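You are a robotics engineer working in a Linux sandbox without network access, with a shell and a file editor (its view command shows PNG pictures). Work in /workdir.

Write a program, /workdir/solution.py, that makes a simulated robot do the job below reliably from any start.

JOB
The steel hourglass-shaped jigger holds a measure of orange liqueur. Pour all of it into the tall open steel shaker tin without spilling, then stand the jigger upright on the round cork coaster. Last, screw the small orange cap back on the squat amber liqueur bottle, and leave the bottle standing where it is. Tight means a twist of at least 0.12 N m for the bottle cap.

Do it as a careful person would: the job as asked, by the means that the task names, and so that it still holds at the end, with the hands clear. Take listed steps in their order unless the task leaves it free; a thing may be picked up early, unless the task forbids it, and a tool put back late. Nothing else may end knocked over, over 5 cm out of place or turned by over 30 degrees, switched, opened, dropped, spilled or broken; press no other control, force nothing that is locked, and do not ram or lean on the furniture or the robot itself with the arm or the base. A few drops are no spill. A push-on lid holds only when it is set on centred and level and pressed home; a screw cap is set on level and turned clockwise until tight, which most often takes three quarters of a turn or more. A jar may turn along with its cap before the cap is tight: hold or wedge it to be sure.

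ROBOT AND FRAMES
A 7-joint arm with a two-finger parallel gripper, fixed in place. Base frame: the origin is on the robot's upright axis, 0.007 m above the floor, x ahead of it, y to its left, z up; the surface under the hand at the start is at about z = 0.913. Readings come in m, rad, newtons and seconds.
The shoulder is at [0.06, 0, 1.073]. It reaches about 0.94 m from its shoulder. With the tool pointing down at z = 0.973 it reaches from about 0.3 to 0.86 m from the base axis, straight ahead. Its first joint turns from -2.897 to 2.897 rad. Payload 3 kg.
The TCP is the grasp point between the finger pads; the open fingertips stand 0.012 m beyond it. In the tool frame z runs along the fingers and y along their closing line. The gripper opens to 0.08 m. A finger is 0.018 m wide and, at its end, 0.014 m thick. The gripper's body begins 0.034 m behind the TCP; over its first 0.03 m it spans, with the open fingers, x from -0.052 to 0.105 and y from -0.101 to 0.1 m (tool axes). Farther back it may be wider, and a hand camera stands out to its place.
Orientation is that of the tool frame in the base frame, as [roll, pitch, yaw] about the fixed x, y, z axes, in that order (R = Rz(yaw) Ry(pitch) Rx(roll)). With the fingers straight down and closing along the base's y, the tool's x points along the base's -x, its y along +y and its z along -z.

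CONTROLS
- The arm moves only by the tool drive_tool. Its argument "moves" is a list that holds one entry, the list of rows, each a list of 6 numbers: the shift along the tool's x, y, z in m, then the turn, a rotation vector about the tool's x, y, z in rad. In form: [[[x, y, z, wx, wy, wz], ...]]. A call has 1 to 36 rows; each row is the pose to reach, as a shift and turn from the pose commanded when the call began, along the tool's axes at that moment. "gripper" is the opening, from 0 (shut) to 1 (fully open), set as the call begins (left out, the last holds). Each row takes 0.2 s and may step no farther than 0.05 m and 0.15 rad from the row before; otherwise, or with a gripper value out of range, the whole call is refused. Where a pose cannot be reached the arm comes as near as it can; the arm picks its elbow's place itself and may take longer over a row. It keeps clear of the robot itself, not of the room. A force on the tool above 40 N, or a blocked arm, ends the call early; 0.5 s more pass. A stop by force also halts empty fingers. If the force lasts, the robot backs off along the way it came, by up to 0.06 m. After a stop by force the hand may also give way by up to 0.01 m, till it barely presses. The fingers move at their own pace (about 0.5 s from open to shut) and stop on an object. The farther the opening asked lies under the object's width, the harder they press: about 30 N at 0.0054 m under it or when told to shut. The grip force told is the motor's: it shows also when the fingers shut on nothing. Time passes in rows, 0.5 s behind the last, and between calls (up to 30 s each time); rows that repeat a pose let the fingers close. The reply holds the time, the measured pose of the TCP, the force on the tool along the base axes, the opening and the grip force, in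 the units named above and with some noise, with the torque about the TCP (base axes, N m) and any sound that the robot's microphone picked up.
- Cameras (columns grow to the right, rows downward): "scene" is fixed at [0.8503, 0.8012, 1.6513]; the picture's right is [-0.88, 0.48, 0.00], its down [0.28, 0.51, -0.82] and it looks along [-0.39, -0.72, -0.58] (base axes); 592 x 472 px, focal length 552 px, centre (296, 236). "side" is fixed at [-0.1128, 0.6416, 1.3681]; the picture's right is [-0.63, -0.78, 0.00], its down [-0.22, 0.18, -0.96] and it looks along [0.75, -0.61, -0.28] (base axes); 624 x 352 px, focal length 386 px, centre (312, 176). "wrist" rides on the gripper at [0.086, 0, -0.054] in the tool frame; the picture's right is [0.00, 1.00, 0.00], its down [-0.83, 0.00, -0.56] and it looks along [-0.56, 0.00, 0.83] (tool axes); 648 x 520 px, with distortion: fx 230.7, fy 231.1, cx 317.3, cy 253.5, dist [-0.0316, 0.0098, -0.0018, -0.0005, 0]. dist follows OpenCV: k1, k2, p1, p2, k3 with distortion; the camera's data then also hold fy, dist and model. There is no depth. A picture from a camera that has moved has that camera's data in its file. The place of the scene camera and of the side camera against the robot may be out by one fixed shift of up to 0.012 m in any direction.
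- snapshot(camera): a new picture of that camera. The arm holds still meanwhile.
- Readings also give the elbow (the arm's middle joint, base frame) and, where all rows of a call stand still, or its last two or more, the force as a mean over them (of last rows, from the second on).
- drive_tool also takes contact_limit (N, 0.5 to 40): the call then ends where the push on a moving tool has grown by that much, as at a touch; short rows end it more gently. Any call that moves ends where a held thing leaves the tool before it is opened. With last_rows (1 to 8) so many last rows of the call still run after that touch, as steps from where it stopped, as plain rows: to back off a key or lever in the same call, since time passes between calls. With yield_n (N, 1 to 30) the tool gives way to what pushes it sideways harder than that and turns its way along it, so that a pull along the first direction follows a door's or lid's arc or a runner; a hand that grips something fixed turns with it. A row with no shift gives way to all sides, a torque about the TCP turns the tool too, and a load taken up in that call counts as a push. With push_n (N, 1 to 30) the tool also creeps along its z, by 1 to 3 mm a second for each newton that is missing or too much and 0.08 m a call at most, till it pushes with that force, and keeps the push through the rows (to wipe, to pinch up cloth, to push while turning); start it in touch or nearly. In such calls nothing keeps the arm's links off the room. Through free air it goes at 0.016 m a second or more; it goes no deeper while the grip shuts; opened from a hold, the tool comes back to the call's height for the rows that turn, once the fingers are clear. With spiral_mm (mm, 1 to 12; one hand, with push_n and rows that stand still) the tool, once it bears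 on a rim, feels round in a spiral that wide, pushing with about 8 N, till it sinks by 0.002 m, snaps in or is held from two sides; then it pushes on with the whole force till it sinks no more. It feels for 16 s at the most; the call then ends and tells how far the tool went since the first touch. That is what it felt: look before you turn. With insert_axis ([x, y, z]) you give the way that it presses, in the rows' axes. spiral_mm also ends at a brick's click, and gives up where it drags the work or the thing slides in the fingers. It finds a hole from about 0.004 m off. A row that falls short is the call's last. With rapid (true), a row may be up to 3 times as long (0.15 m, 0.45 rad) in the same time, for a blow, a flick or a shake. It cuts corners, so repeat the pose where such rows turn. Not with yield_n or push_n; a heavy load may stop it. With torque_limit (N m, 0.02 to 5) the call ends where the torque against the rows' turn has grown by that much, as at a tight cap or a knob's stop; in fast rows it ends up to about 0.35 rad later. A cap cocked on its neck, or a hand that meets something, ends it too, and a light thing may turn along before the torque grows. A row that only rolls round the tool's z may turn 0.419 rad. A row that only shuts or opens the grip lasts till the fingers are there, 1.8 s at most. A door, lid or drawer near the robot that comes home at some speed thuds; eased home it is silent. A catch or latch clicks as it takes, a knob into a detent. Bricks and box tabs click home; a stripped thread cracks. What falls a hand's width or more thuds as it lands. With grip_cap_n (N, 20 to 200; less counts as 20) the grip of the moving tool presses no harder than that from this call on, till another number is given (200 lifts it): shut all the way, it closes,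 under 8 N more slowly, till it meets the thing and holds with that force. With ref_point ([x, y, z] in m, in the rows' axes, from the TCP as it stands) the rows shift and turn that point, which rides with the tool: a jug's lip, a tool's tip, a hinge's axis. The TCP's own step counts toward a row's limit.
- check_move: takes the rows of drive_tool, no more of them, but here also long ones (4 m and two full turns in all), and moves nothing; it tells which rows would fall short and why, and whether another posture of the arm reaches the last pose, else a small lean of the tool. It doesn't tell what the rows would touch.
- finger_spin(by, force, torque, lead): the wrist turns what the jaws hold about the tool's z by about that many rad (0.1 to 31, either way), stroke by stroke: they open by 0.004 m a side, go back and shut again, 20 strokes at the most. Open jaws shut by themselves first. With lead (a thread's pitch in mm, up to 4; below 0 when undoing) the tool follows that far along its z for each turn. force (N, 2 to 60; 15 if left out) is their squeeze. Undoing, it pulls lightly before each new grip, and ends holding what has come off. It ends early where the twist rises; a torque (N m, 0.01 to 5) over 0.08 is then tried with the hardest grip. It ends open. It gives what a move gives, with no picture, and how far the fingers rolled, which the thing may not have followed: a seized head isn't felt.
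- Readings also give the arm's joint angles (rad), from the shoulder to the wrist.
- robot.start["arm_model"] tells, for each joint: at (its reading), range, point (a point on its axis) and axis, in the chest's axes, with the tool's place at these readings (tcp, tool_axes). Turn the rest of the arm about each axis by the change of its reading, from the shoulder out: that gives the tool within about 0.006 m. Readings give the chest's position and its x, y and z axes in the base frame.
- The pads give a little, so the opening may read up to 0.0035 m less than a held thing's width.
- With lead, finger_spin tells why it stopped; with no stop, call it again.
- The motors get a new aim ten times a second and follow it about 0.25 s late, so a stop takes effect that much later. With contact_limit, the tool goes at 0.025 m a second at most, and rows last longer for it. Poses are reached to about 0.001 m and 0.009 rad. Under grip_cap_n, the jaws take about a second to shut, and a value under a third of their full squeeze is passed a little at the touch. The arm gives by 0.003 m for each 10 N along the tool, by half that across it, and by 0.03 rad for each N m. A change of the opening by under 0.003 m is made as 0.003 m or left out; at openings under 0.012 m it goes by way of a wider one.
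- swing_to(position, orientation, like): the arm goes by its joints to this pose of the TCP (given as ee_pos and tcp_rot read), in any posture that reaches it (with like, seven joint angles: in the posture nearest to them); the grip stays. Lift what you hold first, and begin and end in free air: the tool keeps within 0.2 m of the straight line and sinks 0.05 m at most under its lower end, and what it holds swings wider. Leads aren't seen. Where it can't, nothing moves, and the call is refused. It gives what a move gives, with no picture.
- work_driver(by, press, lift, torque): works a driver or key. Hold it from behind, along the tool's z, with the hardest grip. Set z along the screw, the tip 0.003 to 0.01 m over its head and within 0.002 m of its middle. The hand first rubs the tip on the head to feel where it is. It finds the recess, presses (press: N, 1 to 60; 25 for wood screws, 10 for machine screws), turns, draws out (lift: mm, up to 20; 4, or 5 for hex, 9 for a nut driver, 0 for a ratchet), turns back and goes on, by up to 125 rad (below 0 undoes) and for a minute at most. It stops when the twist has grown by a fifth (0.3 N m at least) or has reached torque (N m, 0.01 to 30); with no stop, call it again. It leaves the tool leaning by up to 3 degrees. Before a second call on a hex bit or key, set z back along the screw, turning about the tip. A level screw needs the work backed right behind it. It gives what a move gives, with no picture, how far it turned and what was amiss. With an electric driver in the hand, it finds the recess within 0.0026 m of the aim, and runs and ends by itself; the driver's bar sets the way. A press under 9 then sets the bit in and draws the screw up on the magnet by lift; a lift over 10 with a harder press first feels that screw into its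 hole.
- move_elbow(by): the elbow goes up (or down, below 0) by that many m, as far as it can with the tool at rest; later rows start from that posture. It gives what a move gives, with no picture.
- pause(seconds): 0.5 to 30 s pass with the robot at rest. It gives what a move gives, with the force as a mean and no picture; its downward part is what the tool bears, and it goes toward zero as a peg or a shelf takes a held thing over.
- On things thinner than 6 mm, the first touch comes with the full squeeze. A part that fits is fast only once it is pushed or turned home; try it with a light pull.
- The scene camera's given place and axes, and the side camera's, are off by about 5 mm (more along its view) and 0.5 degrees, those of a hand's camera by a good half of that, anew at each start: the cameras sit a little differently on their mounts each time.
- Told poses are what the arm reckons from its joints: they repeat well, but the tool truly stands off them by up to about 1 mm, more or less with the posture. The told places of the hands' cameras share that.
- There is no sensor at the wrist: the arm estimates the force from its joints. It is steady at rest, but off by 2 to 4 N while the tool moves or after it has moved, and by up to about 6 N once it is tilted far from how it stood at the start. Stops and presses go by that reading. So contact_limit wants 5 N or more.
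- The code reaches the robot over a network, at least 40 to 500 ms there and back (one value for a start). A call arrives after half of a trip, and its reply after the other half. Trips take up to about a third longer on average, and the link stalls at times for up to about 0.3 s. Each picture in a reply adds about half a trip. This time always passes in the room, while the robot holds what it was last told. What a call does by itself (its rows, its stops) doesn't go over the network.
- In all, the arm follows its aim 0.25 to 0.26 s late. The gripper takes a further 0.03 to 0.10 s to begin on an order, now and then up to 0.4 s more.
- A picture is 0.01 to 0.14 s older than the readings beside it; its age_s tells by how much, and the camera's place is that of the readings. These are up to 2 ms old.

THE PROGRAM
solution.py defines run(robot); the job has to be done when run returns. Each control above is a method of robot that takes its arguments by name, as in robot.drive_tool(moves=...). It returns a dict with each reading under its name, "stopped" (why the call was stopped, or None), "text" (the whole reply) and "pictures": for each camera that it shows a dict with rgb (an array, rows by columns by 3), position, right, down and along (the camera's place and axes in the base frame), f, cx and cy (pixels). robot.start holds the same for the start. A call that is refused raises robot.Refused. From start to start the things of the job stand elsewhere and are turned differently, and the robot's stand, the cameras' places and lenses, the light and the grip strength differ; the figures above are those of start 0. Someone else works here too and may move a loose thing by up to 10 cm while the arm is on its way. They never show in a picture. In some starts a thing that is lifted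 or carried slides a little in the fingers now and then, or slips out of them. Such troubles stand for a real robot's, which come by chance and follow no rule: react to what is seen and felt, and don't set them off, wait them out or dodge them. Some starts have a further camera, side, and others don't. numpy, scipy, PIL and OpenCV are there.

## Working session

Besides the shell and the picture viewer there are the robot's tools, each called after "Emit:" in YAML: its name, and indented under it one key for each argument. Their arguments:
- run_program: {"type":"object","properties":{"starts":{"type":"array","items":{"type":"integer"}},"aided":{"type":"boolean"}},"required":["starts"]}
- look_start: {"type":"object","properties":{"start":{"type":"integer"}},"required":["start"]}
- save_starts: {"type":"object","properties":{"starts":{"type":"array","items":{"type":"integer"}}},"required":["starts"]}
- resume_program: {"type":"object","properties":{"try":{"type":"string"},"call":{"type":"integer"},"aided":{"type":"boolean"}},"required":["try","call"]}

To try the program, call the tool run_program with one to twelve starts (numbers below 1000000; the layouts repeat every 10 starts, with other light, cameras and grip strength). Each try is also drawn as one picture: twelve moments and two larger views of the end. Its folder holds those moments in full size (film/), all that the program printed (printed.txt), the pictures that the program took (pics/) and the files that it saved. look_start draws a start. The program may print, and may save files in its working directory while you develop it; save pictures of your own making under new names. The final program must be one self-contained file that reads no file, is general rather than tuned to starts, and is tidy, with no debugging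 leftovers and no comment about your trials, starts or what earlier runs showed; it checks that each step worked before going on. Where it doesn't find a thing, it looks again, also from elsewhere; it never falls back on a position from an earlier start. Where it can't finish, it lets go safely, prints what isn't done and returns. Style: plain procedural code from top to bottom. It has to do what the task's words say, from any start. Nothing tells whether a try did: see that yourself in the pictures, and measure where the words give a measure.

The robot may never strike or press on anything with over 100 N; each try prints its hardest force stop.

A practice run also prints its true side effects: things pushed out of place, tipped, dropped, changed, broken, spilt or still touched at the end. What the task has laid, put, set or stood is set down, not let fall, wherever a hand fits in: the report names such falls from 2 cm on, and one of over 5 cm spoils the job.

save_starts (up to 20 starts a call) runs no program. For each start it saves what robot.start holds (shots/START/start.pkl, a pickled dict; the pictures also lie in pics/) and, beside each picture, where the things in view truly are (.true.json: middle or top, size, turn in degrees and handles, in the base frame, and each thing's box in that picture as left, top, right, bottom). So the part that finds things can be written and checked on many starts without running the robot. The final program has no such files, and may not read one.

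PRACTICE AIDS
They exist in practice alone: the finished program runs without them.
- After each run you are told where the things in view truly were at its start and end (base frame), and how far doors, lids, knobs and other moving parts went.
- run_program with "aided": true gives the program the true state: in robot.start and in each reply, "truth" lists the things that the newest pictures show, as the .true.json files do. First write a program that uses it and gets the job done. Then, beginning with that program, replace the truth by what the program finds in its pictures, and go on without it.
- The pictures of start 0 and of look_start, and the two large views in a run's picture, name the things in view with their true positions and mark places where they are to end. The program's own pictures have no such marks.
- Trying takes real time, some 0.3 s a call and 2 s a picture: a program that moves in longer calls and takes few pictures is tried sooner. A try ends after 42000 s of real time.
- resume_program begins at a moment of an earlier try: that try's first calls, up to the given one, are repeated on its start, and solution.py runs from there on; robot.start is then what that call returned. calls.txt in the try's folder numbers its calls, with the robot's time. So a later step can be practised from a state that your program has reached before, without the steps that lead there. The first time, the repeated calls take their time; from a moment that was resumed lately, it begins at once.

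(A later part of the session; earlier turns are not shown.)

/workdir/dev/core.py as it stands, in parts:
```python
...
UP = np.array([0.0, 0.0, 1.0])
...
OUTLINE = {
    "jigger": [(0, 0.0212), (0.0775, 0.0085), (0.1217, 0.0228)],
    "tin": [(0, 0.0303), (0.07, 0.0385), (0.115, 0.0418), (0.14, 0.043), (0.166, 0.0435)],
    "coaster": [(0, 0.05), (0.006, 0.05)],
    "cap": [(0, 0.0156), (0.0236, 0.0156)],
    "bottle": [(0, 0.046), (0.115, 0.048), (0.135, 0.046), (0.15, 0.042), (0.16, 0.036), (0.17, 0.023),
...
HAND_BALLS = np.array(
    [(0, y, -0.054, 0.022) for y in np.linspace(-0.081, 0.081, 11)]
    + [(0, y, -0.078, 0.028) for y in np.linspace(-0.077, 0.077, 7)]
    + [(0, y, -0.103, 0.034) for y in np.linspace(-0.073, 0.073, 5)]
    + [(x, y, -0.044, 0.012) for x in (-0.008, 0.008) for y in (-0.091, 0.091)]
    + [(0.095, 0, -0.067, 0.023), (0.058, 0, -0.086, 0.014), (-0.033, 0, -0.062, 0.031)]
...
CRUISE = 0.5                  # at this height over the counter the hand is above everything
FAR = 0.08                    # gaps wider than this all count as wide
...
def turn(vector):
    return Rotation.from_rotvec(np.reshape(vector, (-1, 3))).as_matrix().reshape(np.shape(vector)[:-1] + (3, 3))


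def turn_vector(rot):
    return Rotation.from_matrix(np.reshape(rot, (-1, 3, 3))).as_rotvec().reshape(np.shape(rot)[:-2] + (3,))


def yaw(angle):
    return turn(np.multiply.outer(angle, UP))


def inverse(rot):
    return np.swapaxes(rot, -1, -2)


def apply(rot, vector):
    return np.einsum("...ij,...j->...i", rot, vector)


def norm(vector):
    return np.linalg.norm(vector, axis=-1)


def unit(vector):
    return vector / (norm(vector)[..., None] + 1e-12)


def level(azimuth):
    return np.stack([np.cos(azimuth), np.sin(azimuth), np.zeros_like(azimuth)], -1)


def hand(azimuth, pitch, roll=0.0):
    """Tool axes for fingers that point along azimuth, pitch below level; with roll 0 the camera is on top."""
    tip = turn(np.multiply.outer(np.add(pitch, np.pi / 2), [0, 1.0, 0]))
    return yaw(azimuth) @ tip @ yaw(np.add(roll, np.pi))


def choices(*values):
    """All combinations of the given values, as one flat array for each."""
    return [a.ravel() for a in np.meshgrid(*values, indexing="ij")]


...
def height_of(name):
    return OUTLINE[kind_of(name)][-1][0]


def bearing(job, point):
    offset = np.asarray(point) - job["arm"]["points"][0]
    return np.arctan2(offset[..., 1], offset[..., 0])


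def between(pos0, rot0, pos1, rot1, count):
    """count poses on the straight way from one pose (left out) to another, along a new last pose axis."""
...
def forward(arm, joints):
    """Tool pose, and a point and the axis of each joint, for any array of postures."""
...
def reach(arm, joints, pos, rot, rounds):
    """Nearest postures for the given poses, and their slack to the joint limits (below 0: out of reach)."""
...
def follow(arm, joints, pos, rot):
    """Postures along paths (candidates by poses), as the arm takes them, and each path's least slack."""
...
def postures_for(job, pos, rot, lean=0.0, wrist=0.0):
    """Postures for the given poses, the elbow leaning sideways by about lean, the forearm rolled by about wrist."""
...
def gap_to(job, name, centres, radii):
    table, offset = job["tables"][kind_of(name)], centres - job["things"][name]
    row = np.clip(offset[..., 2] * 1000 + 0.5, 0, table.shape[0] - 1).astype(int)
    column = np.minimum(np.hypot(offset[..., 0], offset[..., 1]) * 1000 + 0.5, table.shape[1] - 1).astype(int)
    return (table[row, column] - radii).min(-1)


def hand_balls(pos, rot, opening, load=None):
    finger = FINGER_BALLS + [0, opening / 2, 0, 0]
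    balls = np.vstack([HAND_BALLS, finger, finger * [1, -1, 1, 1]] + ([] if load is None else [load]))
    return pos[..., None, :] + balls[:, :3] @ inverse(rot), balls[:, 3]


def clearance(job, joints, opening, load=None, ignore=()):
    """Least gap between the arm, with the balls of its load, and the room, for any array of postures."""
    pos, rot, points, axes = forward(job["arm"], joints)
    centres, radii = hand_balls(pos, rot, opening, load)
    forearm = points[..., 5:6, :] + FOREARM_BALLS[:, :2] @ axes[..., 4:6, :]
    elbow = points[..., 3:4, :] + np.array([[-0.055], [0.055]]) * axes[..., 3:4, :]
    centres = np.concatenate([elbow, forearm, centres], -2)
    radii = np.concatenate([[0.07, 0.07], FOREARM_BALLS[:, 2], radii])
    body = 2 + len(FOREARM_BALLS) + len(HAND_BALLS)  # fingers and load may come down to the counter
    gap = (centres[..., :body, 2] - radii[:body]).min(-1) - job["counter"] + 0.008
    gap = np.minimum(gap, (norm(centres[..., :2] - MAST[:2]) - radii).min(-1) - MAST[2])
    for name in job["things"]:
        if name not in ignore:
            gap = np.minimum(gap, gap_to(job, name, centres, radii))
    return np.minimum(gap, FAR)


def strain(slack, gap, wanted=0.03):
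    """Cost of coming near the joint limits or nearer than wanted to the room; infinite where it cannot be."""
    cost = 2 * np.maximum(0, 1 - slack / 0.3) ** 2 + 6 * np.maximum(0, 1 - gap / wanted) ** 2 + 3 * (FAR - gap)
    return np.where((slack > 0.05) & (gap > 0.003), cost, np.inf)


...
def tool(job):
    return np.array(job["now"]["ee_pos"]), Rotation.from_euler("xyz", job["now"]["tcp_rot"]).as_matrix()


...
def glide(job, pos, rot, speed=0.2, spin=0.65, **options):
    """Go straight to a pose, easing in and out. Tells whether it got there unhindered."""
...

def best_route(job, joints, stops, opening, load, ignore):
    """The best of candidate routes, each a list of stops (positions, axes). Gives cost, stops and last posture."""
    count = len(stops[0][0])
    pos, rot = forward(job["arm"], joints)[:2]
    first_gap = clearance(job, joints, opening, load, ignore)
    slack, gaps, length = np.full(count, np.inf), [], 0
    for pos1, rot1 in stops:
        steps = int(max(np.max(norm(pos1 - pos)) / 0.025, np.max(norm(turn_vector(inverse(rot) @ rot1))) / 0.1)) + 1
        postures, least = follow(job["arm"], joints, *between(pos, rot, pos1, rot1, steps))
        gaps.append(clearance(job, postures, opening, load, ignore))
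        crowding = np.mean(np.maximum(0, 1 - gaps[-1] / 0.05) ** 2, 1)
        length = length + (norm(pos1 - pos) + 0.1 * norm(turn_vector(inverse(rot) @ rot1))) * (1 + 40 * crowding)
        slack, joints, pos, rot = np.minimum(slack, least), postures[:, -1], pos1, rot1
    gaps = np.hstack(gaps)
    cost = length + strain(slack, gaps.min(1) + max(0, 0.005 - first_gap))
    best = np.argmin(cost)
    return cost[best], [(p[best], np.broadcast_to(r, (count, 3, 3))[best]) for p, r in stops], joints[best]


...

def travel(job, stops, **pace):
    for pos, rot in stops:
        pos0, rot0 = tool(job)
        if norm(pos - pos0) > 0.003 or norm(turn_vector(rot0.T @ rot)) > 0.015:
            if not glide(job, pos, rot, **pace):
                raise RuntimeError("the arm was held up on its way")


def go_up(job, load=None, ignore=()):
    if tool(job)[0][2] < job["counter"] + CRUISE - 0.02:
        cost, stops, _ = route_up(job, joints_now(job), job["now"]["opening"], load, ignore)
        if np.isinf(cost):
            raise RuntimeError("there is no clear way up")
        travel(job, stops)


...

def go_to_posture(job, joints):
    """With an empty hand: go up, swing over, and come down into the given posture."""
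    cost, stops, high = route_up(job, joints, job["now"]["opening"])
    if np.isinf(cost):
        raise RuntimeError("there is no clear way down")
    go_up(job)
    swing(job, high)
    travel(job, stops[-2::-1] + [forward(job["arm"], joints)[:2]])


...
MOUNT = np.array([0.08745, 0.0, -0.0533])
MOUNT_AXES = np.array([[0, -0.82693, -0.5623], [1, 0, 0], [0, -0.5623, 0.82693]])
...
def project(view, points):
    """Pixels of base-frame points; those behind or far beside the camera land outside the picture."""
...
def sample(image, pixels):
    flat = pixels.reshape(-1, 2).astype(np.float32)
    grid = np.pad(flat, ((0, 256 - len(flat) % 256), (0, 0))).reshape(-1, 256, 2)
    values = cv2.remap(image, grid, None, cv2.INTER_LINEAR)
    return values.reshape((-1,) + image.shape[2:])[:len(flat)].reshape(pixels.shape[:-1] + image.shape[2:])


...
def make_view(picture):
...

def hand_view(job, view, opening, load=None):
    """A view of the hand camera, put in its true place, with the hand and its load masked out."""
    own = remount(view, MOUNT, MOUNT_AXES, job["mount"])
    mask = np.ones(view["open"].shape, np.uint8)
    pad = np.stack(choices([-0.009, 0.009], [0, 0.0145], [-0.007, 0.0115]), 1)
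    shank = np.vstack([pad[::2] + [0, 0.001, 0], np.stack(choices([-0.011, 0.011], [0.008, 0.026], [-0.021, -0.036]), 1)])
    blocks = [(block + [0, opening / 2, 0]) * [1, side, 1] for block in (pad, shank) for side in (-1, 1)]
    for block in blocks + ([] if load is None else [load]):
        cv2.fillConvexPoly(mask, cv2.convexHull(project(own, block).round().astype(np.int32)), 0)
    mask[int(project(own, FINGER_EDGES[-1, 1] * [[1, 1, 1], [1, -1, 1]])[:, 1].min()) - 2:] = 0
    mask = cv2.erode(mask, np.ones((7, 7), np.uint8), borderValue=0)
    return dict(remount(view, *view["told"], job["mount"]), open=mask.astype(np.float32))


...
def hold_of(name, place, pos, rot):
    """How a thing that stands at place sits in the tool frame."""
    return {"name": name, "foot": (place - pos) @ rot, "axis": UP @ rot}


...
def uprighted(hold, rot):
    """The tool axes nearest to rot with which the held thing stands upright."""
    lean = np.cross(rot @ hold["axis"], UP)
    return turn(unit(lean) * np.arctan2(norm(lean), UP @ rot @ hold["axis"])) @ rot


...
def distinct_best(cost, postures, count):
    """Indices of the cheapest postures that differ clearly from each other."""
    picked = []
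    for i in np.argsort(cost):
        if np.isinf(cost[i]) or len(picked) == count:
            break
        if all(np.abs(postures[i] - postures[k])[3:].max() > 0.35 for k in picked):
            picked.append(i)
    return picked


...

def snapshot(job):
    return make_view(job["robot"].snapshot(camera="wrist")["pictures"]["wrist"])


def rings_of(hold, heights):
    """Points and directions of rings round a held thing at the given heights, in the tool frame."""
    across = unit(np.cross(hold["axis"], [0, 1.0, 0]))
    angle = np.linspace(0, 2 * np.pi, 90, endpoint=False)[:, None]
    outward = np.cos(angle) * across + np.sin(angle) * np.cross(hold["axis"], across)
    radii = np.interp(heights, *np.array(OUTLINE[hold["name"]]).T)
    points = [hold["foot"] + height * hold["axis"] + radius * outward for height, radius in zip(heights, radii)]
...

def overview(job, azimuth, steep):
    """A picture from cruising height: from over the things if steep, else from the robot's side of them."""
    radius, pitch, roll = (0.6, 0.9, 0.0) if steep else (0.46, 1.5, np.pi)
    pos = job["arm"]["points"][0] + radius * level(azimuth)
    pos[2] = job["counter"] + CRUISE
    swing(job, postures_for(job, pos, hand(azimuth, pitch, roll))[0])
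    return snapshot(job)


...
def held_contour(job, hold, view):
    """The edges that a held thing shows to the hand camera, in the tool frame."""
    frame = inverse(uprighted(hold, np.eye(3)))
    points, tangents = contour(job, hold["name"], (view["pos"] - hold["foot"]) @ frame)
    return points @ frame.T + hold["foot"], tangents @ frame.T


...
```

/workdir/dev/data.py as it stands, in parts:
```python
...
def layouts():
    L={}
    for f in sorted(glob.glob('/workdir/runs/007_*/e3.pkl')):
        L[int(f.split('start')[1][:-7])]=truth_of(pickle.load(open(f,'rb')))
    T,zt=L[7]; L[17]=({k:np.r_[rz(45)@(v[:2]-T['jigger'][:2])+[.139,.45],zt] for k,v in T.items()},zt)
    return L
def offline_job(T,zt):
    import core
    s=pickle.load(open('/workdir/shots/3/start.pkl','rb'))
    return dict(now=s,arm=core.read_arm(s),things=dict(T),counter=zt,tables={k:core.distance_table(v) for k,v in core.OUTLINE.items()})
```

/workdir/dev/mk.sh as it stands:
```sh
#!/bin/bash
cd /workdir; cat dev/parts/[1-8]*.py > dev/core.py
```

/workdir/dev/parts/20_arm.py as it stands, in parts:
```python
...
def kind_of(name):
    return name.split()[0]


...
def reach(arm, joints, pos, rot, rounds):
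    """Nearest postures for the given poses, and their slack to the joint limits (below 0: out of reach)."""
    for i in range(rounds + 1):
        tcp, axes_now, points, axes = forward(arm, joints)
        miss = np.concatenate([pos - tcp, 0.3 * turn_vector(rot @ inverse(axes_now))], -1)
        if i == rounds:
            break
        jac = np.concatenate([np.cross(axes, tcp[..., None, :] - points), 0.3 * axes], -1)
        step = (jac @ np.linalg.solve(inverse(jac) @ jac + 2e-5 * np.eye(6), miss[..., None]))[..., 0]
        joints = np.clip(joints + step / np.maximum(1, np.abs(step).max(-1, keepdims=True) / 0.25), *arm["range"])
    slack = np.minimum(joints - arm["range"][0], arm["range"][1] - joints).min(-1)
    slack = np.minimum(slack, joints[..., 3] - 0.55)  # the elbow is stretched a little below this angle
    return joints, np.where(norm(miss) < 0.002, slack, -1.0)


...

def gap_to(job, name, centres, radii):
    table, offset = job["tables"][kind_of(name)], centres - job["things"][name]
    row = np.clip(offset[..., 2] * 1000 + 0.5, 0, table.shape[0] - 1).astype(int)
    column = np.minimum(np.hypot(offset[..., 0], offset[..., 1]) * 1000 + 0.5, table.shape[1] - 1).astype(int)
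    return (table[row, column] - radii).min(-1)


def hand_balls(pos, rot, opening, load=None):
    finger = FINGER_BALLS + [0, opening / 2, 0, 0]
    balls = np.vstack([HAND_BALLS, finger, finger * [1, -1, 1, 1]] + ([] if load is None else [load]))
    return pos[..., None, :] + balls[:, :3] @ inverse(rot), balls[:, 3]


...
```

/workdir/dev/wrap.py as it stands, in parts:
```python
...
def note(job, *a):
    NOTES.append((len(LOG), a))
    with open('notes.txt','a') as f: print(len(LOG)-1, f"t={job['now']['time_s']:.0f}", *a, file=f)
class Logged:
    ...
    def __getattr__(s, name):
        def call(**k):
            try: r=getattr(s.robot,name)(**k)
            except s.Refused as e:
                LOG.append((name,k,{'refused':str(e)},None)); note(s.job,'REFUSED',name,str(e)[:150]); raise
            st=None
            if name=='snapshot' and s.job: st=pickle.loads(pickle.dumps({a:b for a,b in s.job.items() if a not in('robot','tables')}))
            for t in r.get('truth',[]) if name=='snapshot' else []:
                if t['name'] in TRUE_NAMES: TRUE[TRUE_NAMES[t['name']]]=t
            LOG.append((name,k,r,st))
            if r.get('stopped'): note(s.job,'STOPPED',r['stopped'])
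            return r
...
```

```bash
cd /workdir && python - <<'E'
p='dev/parts/20_arm.py'; s=open(p).read()
s=s.replace('''    return (table[row, column] - radii).min(-1)
''','''    return (table[row, column] - radii).min(-1)
''')
s=s.replace('''def clearance(job, joints, opening, load=None, ignore=()):
    """Least gap between the arm, with the balls of its load, and the room, for any array of postures."""
''','''def clearance(job, joints, opening, load=None, target=None):
    """Least gap between the arm, with the balls of its load, and the room, for any array of postures.

    The fingers and the load may touch the counter and the target.
    """
''')
s=s.replace('''len(HAND_BALLS)  # fingers and load may come down to the counter
''','''len(HAND_BALLS)
''')
s=s.replace('''        if name not in ignore:
            gap = np.minimum(gap, gap_to(job, name, centres, radii))
''','''        count = body if name == target else len(radii)
        gap = np.minimum(gap, gap_to(job, name, centres[..., :count, :], radii[:count]))
''')
s+='''

def path_cost(job, joints, pos, rot, opening, load=None, target=None):
    """Strain along each of the paths, and the postures at their ends."""
    postures, slack = follow(job["arm"], joints, pos, rot)
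    gap = np.zeros(len(pos))
    gap[slack > 0] = clearance(job, postures[slack > 0], opening, load, target).min(1)
    return strain(slack, gap), postures[:, -1]
'''
s=s.replace('''def strain(slack, gap, wanted=0.03):
    """Cost of coming near the joint limits or nearer than wanted to the room; infinite where it cannot be."""''','''def strain(slack, gap):
    """Cost of coming near the joint limits or near the room; infinite where it cannot be."""''').replace('gap / wanted','gap / 0.03')
open(p,'w').write(s)

p='dev/parts/30_move.py'; s=open(p).read()
a=s.index('def best_route'); b=s.index('def travel')
s=s[:a]+'''def route_costs(job, joints, stops, opening, load):
    """Costs and last postures of candidate routes, given as a list of stops (positions, axes)."""
    pos, rot = forward(job["arm"], joints)[:2]
    first_gap = clearance(job, joints, opening, load)
    slack, gaps, length = np.inf, [], 0
    for pos1, rot1 in stops:
        steps = int(max(np.max(norm(pos1 - pos)) / 0.025, np.max(angle_between(rot, rot1)) / 0.1)) + 1
        postures, least = follow(job["arm"], joints, *between(pos, rot, pos1, rot1, steps))
        gaps.append(clearance(job, postures, opening, load))
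        crowding = np.mean(np.maximum(0, 1 - gaps[-1] / 0.05) ** 2, 1)
        length = length + (norm(pos1 - pos) + 0.1 * angle_between(rot, rot1)) * (1 + 40 * crowding)
        slack, joints, pos, rot = np.minimum(slack, least), postures[:, -1], pos1, rot1
    return length + strain(slack, np.hstack(gaps).min(1) + max(0, 0.005 - first_gap)), joints


def cheapest(cost, joints, stops):
    """Cost, stops and last posture of the best of candidate routes."""
    best = np.argmin(cost)
    return cost[best], [(pos[best], rot[best] if rot.ndim == 3 else rot) for pos, rot in stops], joints[best]


def raised(job, pos, rise, back):
    """Points higher than pos by rise, though not over cruising height, and nearer the robot by back."""
    point = pos - np.multiply.outer(back, level(bearing(job, pos)))
    point[..., 2] = np.maximum(pos[2], np.minimum(pos[2] + rise, job["counter"] + CRUISE))
    return point


def route_up(job, joints, opening, load=None):
    """The best route from a posture up to cruising height, with the tool's axes kept."""
    pos, rot = forward(job["arm"], joints)[:2]
    out = norm((pos - job["arm"]["points"][0])[:2])
    rise, back, aside, radius = choices([0.02, 0.1, 0.2, 0.3], [0, 0.06, 0.15], [0, -0.08, 0.08], [0.4, 0.5, 0.6, 0.7])
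    aside = np.outer(aside, level(bearing(job, pos) + np.pi / 2))
    stops = [(raised(job, pos, rise, back) + aside, rot), (raised(job, pos, 1.0, out - radius) + aside, rot)]
    return cheapest(*route_costs(job, joints, stops, opening, load), stops)


def routes_across(job, pos, rot, goal, goal_rot):
    """Candidate routes from one pose to another: up, across while turning, and down."""
    rise, back0, back1, bend, early = choices([0, 0.06, 0.14, 0.24, 0.4], [0, 0.1], [0, 0.12], [0, 0.12, -0.1],
                                              [0.5, 0.1, 0.9])
    top = max(pos[2], goal[2]) + rise
    first, last = raised(job, pos, top - pos[2], back0), raised(job, goal, top - goal[2], back1)
    middle = (first + last) / 2 - bend[:, None] * level(bearing(job, (first + last) / 2))
    half_turned = rot @ turn(np.outer(early, turn_vector(rot.T @ goal_rot)))
    return [(first, rot), (middle, half_turned), (last, goal_rot), (goal + 0 * last, goal_rot)]


'''+s[b:]
s=s.replace('''def go_up(job, load=None, ignore=()):''','''def go_up(job):''').replace('''job["now"]["opening"], load, ignore)''','''job["now"]["opening"], load_of(job["hold"]))''')
s=s.replace("norm(turn_vector(rot0.T @ rot)) > 0.015","angle_between(rot0, rot) > 0.015")
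s=s[:s.index('def go_to_posture')]+'''def touch_down(job, pos, rot):
    """Go down slowly toward pos till something bears the hand. Tells whether it does."""
    for _ in range(6):
        height = tool(job)[0][2]
        if glide(job, pos, rot, speed=0.012, contact_limit=6):
            return False
        if height - tool(job)[0][2] < 0.0008:
            break
    return True
'''
open(p,'w').write(s)
p='dev/parts/20_arm.py'; s=open(p).read()
s=s.replace('''def level(azimuth):''','''def angle_between(rot0, rot1):
    return norm(turn_vector(inverse(rot0) @ rot1))


def level(azimuth):''')
open(p,'w').write(s)
E
cat > dev/parts/60_plan.py <<'E'


# ---------------------------------------------------------------- planning

PAD = np.array([0, 0, 0.002])                    # middle of the finger pads in the tool frame
GRIP_HEIGHT = {"jigger": 0.0755, "cap": 0.0162}  # where the pads take each thing
GRIP_WIDTH = {"jigger": 0.019, "cap": 0.0313}
# Pitches of the fingers that may take each thing, with what each costs.
GRIP_PITCHES = {"jigger": {0.1: 0.0, 0.22: 0.3, 0.35: 0.7, 0.48: 1.0},
                "cap": {1.57: 0.0, 1.36: 0.5, 1.78: 0.5, 1.15: 1.0, 1.95: 1.0, 0.95: 1.5}}
TILTS = np.radians(np.arange(0, 116, 5))         # the jigger's tilts in a pour
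SET_ON = 0.0145                                  # how far the cap goes over the neck before its thread bears
STROKE, LAST_TURN = np.radians(30), np.radians(14)


def hold_of(name, place, pos, rot):
    """How a thing that stands at place sits in the tool frame."""
    return {"name": name, "foot": (place - pos) @ rot, "axis": UP @ rot}


def load_of(hold):
    """A held thing as balls in the tool frame."""
    if hold is None:
        return None
    heights, radii = np.array(OUTLINE[hold["name"]]).T
    z = np.linspace(0.006, heights[-1] - 0.006, int(heights[-1] / 0.011) + 1)
    return np.c_[hold["foot"] + np.outer(z, hold["axis"]), np.interp(z, heights, radii) + 0.002]


def uprighted(hold, rot):
    """The tool axes nearest to rot with which the held thing stands upright."""
    lean = np.cross(rot @ hold["axis"], UP)
    return turn(unit(lean) * np.arctan2(norm(lean), UP @ rot @ hold["axis"])) @ rot


def grip_point(name, place, rot):
    return place + GRIP_HEIGHT[name] * UP - rot @ PAD


def stand_off(pos, rot):
    """The point back and above pos from which the open hand comes onto a thing."""
    return pos + 0.08 * unit(UP - rot[..., 2] * [1, 1, 0])


def pour_paths(job, hold):
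    """Ways to come down beside the tin and tip the jigger with its lip low over it: places, axes and costs."""
    tin = job["things"]["tin"]
    toward, drift, spin = choices(np.radians(np.arange(-90, 91, 15)), [-0.5, 0, 0.5], [-0.4, 0, 0.4])
    tipping = turn(level(toward + np.pi / 2)[:, None] * TILTS[:, None])
    rot = yaw(np.outer(drift, TILTS)) @ tipping @ yaw(np.outer(spin, TILTS)) @ uprighted(hold, hand(0.0, 0.3))
    flow = level(toward[:, None] + np.outer(drift, TILTS))
    top, radius = OUTLINE["jigger"][-1]
    lip = rot @ (hold["foot"] + top * hold["axis"])
    lip += radius * (np.cos(TILTS)[:, None] * flow - np.outer(np.sin(TILTS), UP))
    short = np.interp(np.degrees(TILTS), [0, 25, 60, 115], [0.056, 0.014, 0.013, 0.004])  # of the tin's axis
    pos = height_of("tin") * UP - short[:, None] * flow - lip
    heights = np.arange(0.008, 0.18, 0.003)
    centres, radii = hand_balls(pos + tin, rot, GRIP_WIDTH["jigger"], load_of(hold))
    drop = heights[np.argmax([gap_to(job, "tin", centres + height * UP, radii) > 0.005 for height in heights], 0)]
    apart = np.abs(np.subtract.outer(TILTS, TILTS))
    drop = np.max(drop[:, None, :] - 0.09 * (np.hypot(apart, 0.1) - 0.1), -1)
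    cost = 60 * drop[:, 5:14].mean(1) + 0.2 * (np.abs(drift) + np.abs(spin))
    pos = pos + drop[..., None] * UP
    hover = pos[:, :1] + np.maximum(0, top + 0.02 - drop[:, :1, None]) * UP
    side, shape = choices(bearing(job, tin) + np.linspace(-2, 2, 21), np.flatnonzero(cost < 5))
    pos = tin + apply(yaw(side)[:, None], np.hstack([hover, pos])[shape])
    return pos, yaw(side)[:, None] @ np.hstack([rot[:, :1], rot])[shape], cost[shape]


def set_down_paths(job, hold, place):
    """Ways to stand the held thing at place and draw back from it: places, axes and costs."""
    rot = yaw(bearing(job, place) + np.linspace(-3, 3, 41)) @ uprighted(hold, hand(0.0, 0.8))
    pos = place - rot @ hold["foot"]
    pos = np.stack([pos + 0.04 * UP, pos, (pos + stand_off(pos, rot)) / 2, stand_off(pos, rot)], 1)
    return pos, np.repeat(rot[:, None], 4, 1), np.zeros(len(pos))


def coaster_paths(job, hold):
    return set_down_paths(job, hold, job["things"]["coaster"] + height_of("coaster") * UP)


def screw_paths(job, hold):
    """Ways to lower the cap onto the neck and turn it by a stroke and a bit: places, axes and costs."""
    neck = job["things"]["bottle"] + height_of("bottle") * UP
    angles = np.r_[0, np.linspace(0, STROKE + LAST_TURN, 7)]
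    rot = yaw(np.linspace(-np.pi, np.pi, 48, endpoint=False)[:, None] - angles) @ uprighted(hold, hand(0.0, 1.3))
    pos = neck + np.outer(np.r_[0.035, np.full(7, -SET_ON - 0.005)], UP) - rot @ hold["foot"]
    return pos, rot, np.zeros(len(pos))


# For each place that a thing is carried to: the ways to work there, and how wide the jaws go meanwhile.
WORK = {"tin": (pour_paths, 0.019), "coaster": (coaster_paths, 0.08), "bottle": (screw_paths, 0.046)}


def work_costs(job, joints, hold, target, paths):
    """Rough costs of going from a posture to each of the paths and along it, and the postures at their starts."""
    pos, rot, cost = paths
    pos0, rot0 = forward(job["arm"], joints)[:2]
    total, first = np.full(len(pos), np.inf), np.zeros((len(pos), 7))
    near = (norm(pos - 0.21 * rot[..., 2] - job["arm"]["points"][1]) < 0.8).all(1)
    if near.any():
        way, axes = between(pos0, rot0, pos[near, 0], rot[near, 0], 10)
        postures, slack = follow(job["arm"], joints, way + np.outer(0.08 * np.sin(np.arange(1, 11) * np.pi / 10), UP), axes)
        first[near] = postures[:, -1]
        coarse = np.unique(np.linspace(0, pos.shape[1] - 1, 9).round().astype(int))
        total[near] = cost[near] + strain(slack, FAR) + 0.15 * angle_between(rot0, rot[near, 0]) + path_cost(
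            job, first[near], pos[near][:, coarse], rot[near][:, coarse], WORK[target][1], load_of(hold), target)[0]
    return total, first


def distinct_best(cost, postures, count):
    """Indices of the cheapest postures that differ clearly from each other."""
    picked = []
    for i in np.argsort(cost):
        if np.isinf(cost[i]) or len(picked) == count:
            break
        if all(np.abs(postures[i] - postures[k])[3:].max() > 0.3 for k in picked):
            picked.append(i)
    return picked


def lookout(job, joints, hold, target):
    """The point nearest to a posture's from which the hand camera sees the target past the load."""
    pos, rot = forward(job["arm"], joints)[:2]
    view = hand_view(job, dict(job["picture"], told=(MOUNT, MOUNT_AXES)), GRIP_WIDTH[hold["name"]], hold)
    spots = pos + np.stack(choices(np.linspace(-0.18, 0.18, 13), np.linspace(-0.18, 0.18, 13), [0, 0.07, 0.14]), 1)
    top, radius = OUTLINE[target][-1]
    ring = job["things"][target] + top * UP + radius * level(np.arange(12) * np.pi / 6)
    shown = sample(view["open"], project(view, (ring - spots[:, None]) @ rot)).mean(1)
    cost = route_costs(job, joints, [(spots, rot)], GRIP_WIDTH[hold["name"]], load_of(hold))[0]
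    cost += 8 * norm(spots - pos) + 10 * np.maximum(0, 0.75 - shown)
    return spots[np.argmin(cost)] if np.isfinite(cost).any() else pos


def plan_carry(job, joints, hold, target):
    """The best way to take a held thing to a target: cost, stops, and the path of the work there."""
    pos, rot, own_cost = paths = WORK[target][0](job, hold)
    rough, first = work_costs(job, joints, hold, target, paths)
    plans = [(np.inf, None, None, None)]
    for i in distinct_best(rough, first, 8):
        stops = routes_across(job, *forward(job["arm"], joints)[:2], lookout(job, first[i], hold, target), rot[i, 0])
        stops.append((pos[i, 0] + 0 * stops[0][0], rot[i, 0]))
        cost, last = route_costs(job, joints, stops, GRIP_WIDTH[hold["name"]], load_of(hold))
        same = np.full(len(cost), i)
        cost += own_cost[i] + path_cost(job, last, pos[same], rot[same], WORK[target][1], load_of(hold), target)[0]
        if np.isfinite(cost).any():
            plans.append(cheapest(cost, last, stops) + ((pos[i], rot[i]),))
        if len(plans) > 3:
            break
    return min(plans, key=lambda plan: plan[0])


def plan_grip(job, name, targets):
    """The posture, standing off a thing, from which taking it and working at the targets go best."""
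    place = job["things"][name]
    later = dict(job, things={other: spot for other, spot in job["things"].items() if other != name})
    azimuth, lean, wrist = choices(np.linspace(-3.04, 3.04, 31), [-1, 0, 1], [-2.3, -1.3, 0, 1.3, 2.3])
    grips = []
    for pitch, pitch_cost in GRIP_PITCHES[name].items():
        rot = hand(bearing(job, place) + azimuth, pitch)
        pos = grip_point(name, place, rot)
        gripping, slack = postures_for(job, pos, rot, lean, wrist)
        cost, ready = path_cost(later, gripping, *between(pos, rot, stand_off(pos, rot), rot, 5), 0.08)
        cost = np.maximum(cost, strain(slack, clearance(later, gripping, 0.08))) + pitch_cost
        cost += 2 * np.maximum(0, job["counter"] + 0.4 - forward(job["arm"], gripping)[2][:, 3, 2])  # a low elbow
        hold = hold_of(name, place, pos[0], rot[0])
        paths = WORK[targets[0]][0](later, hold)
        for i in distinct_best(cost, gripping, 6):
            lifted = reach(job["arm"], gripping[i], pos[i] + 0.03 * UP, rot[i], 5)[0]
            rough = cost[i] + work_costs(later, lifted, hold, targets[0], paths)[0].min()
            grips.append((rough, cost[i], ready[i], lifted, hold))
    plans = []
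    for rough, cost, ready, joints, hold in sorted(grips, key=lambda grip: grip[0]):
        if np.isinf(rough) or len(plans) == 3:
            break
        cost += route_up(job, ready, 0.08)[0]
        for target in targets:
            if np.isfinite(cost):
                carry_cost, _, joints, _ = plan_carry(later, joints, hold, target)
                cost += carry_cost
        note(job, "grip", name, rough, cost, hold["axis"], ready)
        if np.isfinite(cost):
            plans.append((cost, ready))
    if not plans:
        raise RuntimeError(f"there is no clear way to take the {name}")
    return min(plans, key=lambda plan: plan[0])[1]
E
python - <<'E'
p='/workdir/dev/parts/50_find.py'; s=open(p).read()
s=s.replace('def hand_view(job, view, opening, load=None):','def hand_view(job, view, opening, hold=None):')
s=s.replace('''    for block in blocks + ([] if load is None else [load]):
''','''    if hold:
        rings = [z * UP + r * level(np.arange(24) * np.pi / 12) for z, r in OUTLINE[hold["name"]]]
        blocks += [hold["foot"] + np.vstack(pair) @ uprighted(hold, hand(0.0, 0.8)) for pair in zip(rings, rings[1:])]
    for block in blocks:
''')
open(p,'w').write(s)
p='/workdir/dev/parts/70_look.py'; s=open(p).read()
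a=s.index('def snapshot'); b=s.index('def overview')
s=s[:a]+'''def snapshot(job):
    job["picture"] = make_view(job["robot"].snapshot(camera="wrist")["pictures"]["wrist"])
    return job["picture"]


def look(job):
    return hand_view(job, snapshot(job), job["now"]["opening"], job["hold"])


'''+s[b:]
s=s.replace("inverse(uprighted(hold, np.eye(3)))","inverse(uprighted(hold, hand(0.0, 0.8)))")
open(p,'w').write(s)
E
sed -i "s/if a not in('robot','tables')/if a not in('robot','tables','picture')/" dev/wrap.py
cat > dev/t_plan.py <<'E'
from data import *
from core import *
import core
import multiprocessing as mp
def one(a):
    k,(T,zt)=a; job=offline_job(T,zt); t=time.time(); N=[]; core.note=lambda j,*a:N.append(a); out=f'{k}'
    job.update(picture=make_view(job['now']['pictures']['wrist']),mount=np.zeros(6),hold=None)
    for name,targets in(('jigger',['tin','coaster']),('cap',['bottle'])):
        t=time.time(); N.clear()
        try: q=plan_grip(job,name,targets)
        except RuntimeError as e: out+=f'\n   FAIL {e}'; continue
        p,R=forward(job['arm'],q)[:2]; g=grip_point(name,T[name],R); hold=hold_of(name,T[name],g,R); ql=reach(job['arm'],q,g+.03*UP,R,8)[0]; del job['things'][name]
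        out+=f"\n   {name} {time.time()-t:.0f}s pitch {np.arctan2(-R[2,2],R[2,0]):.2f} {[(round(float(n[2]),1),round(float(n[3]),1)) for n in N][:4]} q {q.round(1)}"
        for tg in targets:
            c,st,ql,path=plan_carry(job,ql,hold,tg); out+=f' {tg} {c:.1f}'
            if st is None: break
            if tg=='tin':
                P,Rs=path; lip=(P+Rs@(hold['foot']+.1217*hold['axis']))[1:,2]-.0228*np.sin(TILTS)-zt-.166; out+=f" lip {(lip[4:16:2]*1e3).round().astype(int)}"
        job['things']['jigger']=T['coaster']+.006*UP
    return out
if __name__=='__main__': print('\n'.join(mp.Pool(2).map(one,layouts().items(),1)))
E
dev/mk.sh; export OMP_NUM_THREADS=1 OPENBLAS_NUM_THREADS=1; time python dev/t_plan.py
```

```text
0
   jigger 17s pitch 0.48 [(6.5, 11.5), (6.5, 18.8), (7.6, 16.7)] q [ 0.5  0.6  0.3  1.5 -1.3  1.4 -1.1] tin 6.1 lip [50 50 37 22 17 11] coaster 2.3
   cap 6s pitch 1.57 [(0.6, 3.4), (0.7, 3.5), (0.7, 3.2)] q [ 1.2  0.8 -1.1  1.5  0.7  1.3  1.8] bottle 2.2
1
   jigger 21s pitch 0.10 [(2.7, 7.0), (2.7, 7.4), (2.7, 7.4)] q [ 1.6  0.2 -0.1  2.3 -1.6  1.4 -0.7] tin 3.8 lip [50 50 41 29 17 11] coaster 2.4
   cap 7s pitch 1.57 [(0.5, 3.3), (0.5, 3.1), (0.6, 2.8)] q [ 1.   0.8 -0.2  1.   0.2  1.4 -1. ] bottle 2.0
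11
   jigger 22s pitch 0.10 [(2.7, 6.9), (2.8, 6.9), (2.8, 7.7)] q [ 2.1  0.2 -0.5  2.2 -1.5  1.3 -0.7] tin 3.8 lip [50 50 41 29 17 11] coaster 2.4
   cap 7s pitch 1.57 [(0.5, 8.9), (0.6, 7.5), (0.6, 4.7)] q [ 1.2  0.9 -0.6  0.8  0.5  1.4 -1.1] bottle 3.7
19
   jigger 29s pitch 0.10 [(2.3, inf), (2.5, 8.6), (2.6, 6.7), (2.6, 6.8)] q [ 1.4  0.2 -1.8  2.5  1.4  1.8  0.6] tin 3.9 lip [50 50 37 22 17 11] coaster 2.1
   cap 6s pitch 1.57 [(0.4, 2.4), (0.4, 2.4), (0.4, 2.4)] q [0.5 0.4 0.  1.6 0.  1.1 0.7] bottle 1.7
2
   jigger 28s pitch 0.10 [(2.3, 7.2), (2.3, inf), (2.5, 6.4), (2.5, 7.3)] q [-1.4  0.   1.4  2.5  2.1  1.1  0.6] tin 3.4 lip [53 50 41 29 17 11] coaster 2.2
   cap 13s pitch 1.15 [(5.4, inf), (5.4, inf), (5.8, 16.0), (5.8, 16.0)] q [ 0.7  0.7  0.   1.2 -0.5  1.2 -1.4] bottle 9.7
4
   jigger 21s pitch 0.10 [(2.6, inf), (2.6, inf), (2.7, 8.7), (3.0, 7.4)] q [ 1.2 -0.1 -0.9  2.5  2.4  0.9  0.4] tin 4.5 lip [50 50 41 29 17 11] coaster 2.2
   cap 6s pitch 1.95 [(1.5, 3.6), (1.6, 3.6), (1.6, 3.7)] q [ 0.4  0.5  0.1  1.6  0.3  0.8 -1. ] bottle 1.8
5
   jigger 34s pitch 0.22 [(2.5, inf), (2.6, 9.3), (2.6, inf), (2.6, 9.7)] q [ 1.5 -0.2 -1.2  2.5 -2.3  0.8 -0.7] tin 6.0 lip [59 53 47 38 26 13] coaster inf
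   cap 3s pitch 1.15 [(3.8, 8.4), (6.5, 10.8), (6.5, 10.7)] q [ 1.2  0.5 -0.7  1.7 -0.   0.8 -2. ] bottle 4.3
53
   jigger 20s pitch 0.10 [(2.5, 11.4), (2.5, inf), (2.5, 9.3), (2.5, 8.7)] q [ 0.5 -0.  -0.   2.4 -1.8  1.3 -0.7] tin 4.1 lip [56 53 44 35 23 11] coaster 3.8
   cap 6s pitch 1.57 [(0.3, 2.2), (0.4, 2.2), (0.4, 2.4)] q [0.4 0.5 0.  1.5 0.  1.1 0.5] bottle 1.5
6
   jigger 18s pitch 0.10 [(2.5, 6.4), (2.5, 6.4), (2.5, 6.5)] q [-1.2 -0.2  1.2  2.5  1.9  1.5  0.7] tin 3.6 lip [50 50 37 22 17 11] coaster 2.1
   cap 6s pitch 1.78 [(1.1, 3.4), (1.1, 3.4), (1.1, 3.4)] q [ 0.4  0.6  0.1  1.3  0.2  1.1 -1.2] bottle 1.9
7
   jigger 27s pitch 0.10 [(2.8, 10.0), (2.8, 10.3), (2.8, 7.8)] q [ 1.6  0.1 -0.1  2.4 -1.6  1.4 -0.7] tin 4.5 lip [50 50 41 29 17 11] coaster 2.5
   cap 7s pitch 1.57 [(0.3, 1.9), (0.3, 1.9), (0.4, 2.0)] q [ 0.8  0.6 -0.   1.4  0.   1.2 -0.1] bottle 1.3
8
   FAIL there is no clear way to take the jigger
   cap 7s pitch 1.57 [(0.4, 2.2), (0.4, 2.2), (0.4, 2.2)] q [ 0.6  0.6 -0.   1.3 -0.   1.2 -2.3] bottle 1.5
17
   jigger 24s pitch 0.10 [(2.6, 7.4), (2.6, 7.2), (2.7, 7.3)] q [ 2.3 -0.  -0.2  2.5 -1.3  1.7 -0.7] tin 3.9 lip [53 50 41 29 17 11] coaster 2.6
   cap 6s pitch 1.57 [(0.3, 1.8), (0.3, 1.8), (0.3, 1.9)] q [ 1.2  0.4 -0.   1.7 -0.   1.1 -1.7] bottle 1.3
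real	3m48.363s
user	6m55.164s
sys	0m4.041s
```

```bash
cd /workdir && cat > dev/t_dbg.py <<'E'
from data import *
from core import *
import core
T,zt=layouts()[8]; job=offline_job(T,zt); core.note=lambda j,*a:print(*a)
job.update(picture=make_view(job['now']['pictures']['wrist']),mount=np.zeros(6),hold=None)
pc=core.plan_carry; ru=core.route_up
def pc2(j,q,h,t):
    t0=time.time(); r=pc(j,q,h,t); print('   ',t,r[0],r[2],f'{time.time()-t0:.1f}'); return r
def ru2(*a):
    r=ru(*a); print('    up',r[0]); return r
core.plan_carry=pc2; core.route_up=ru2
plan_grip(job,'jigger',['tin','coaster'])
E
export OMP_NUM_THREADS=1 OPENBLAS_NUM_THREADS=1; python dev/t_dbg.py 2>&1 | head -40
```

```text
    up 0.4636438676889849
    tin inf None 1.2
grip jigger 6.536279664339162 inf [ 0.995  0.    -0.1  ] [-0.915  0.101  1.354  2.428  2.047  0.995  0.549]
    up 0.4609767700174475
    tin inf None 1.1
grip jigger 6.660795216949551 inf [ 0.995  0.    -0.1  ] [-0.809  0.307  1.212  2.315  1.687  0.992  0.637]
Traceback (most recent call last):
  File "/workdir/dev/t_dbg.py", line 12, in <module>
    plan_grip(job,'jigger',['tin','coaster'])
    ~~~~~~~~~^^^^^^^^^^^^^^^^^^^^^^^^^^^^^^^^
  File "/workdir/dev/core.py", line 868, in plan_grip
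    raise RuntimeError(f"there is no clear way to take the {name}")
RuntimeError: there is no clear way to take the jigger
```

```bash
cd /workdir && sed -i 's/layouts()\[8\]/layouts()[int(sys.argv[1])]/' dev/t_dbg.py; export OMP_NUM_THREADS=1 OPENBLAS_NUM_THREADS=1; python -m cProfile -s tottime dev/t_dbg.py 19 2>&1 | grep -A14 'ncalls' | cut -c1-150
```

```text
   ncalls  tottime  percall  cumtime  percall filename:lineno(function)
     3041    6.678    0.002    7.652    0.003 core.py:188(gap_to)
    12816    6.649    0.001    7.370    0.001 core.py:130(forward)
    11524    5.086    0.000    5.172    0.000 _linalg.py:1689(svd)
    12966    1.932    0.000    8.372    0.001 core.py:53(turn_vector)
     3064    1.664    0.001   18.490    0.006 core.py:142(reach)
    74575    1.514    0.000    1.514    0.000 {method 'reduce' of 'numpy.ufunc' objects}
     9316    0.935    0.000    1.017    0.000 _linalg.py:382(solve)
      285    0.555    0.002    8.363    0.029 core.py:201(clearance)
    26387    0.461    0.000    0.485    0.000 shape_base.py:380(stack)
    12966    0.436    0.000    0.480    0.000 _linalg.py:2380(det)
        8    0.368    0.046    1.956    0.245 core.py:728(pour_paths)
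      293    0.346    0.001    0.351    0.001 core.py:195(hand_balls)
    12966    0.320    0.000    0.532    0.000 numeric.py:2373(isclose)
    82212    0.300    0.000    0.300    0.000 {method 'astype' of 'numpy.ndarray' objects}
```

```bash
cd /workdir && python - <<'E'
p='dev/parts/20_arm.py'; s=open(p).read()
s=s.replace('''        miss = np.concatenate([pos - tcp, 0.3 * turn_vector(rot @ inverse(axes_now))], -1)
''','''        off = rot @ inverse(axes_now)
        sine = (off - inverse(off))[..., [2, 0, 1], [1, 2, 0]]
        angle = np.arctan2(norm(sine), np.einsum("...ii", off) - 1)
        miss = np.concatenate([pos - tcp, 0.3 * angle[..., None] * unit(sine)], -1)
''')
a=s.index('def gap_to'); b=s.index('def hand_balls')
s=s[:a]+'''def gap_to(job, name, centres, radii):
    """Least gap between a thing and a set of balls, for any array of such sets."""
    table, place = job["tables"][kind_of(name)], job["things"][name]
    x, y, z = (np.subtract(centres[..., i], place[i], dtype=np.float32) for i in range(3))
    row = np.clip(z * 1000 + 0.5, 0, table.shape[0] - 1).astype(np.int32)
    column = np.minimum(np.sqrt(x * x + y * y) * 1000 + 0.5, table.shape[1] - 1).astype(np.int32)
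    return (table.take(row * table.shape[1] + column) - radii).min(-1)


'''+s[b:]
open(p,'w').write(s)
E
dev/mk.sh; export OMP_NUM_THREADS=1 OPENBLAS_NUM_THREADS=1; python -m cProfile -s tottime dev/t_dbg.py 19 2>&1 | grep -A8 -e 'function calls' | cut -c1-150
```

```text
         3525242 function calls (3507426 primitive calls) in 17.935 seconds

   Ordered by: internal time

   ncalls  tottime  percall  cumtime  percall filename:lineno(function)
    12816    7.051    0.001    7.815    0.001 core.py:130(forward)
     3064    1.951    0.001   11.393    0.004 core.py:142(reach)
    49790    1.331    0.000    1.331    0.000 {method 'reduce' of 'numpy.ufunc' objects}
     9316    1.010    0.000    1.114    0.000 _linalg.py:382(solve)
```

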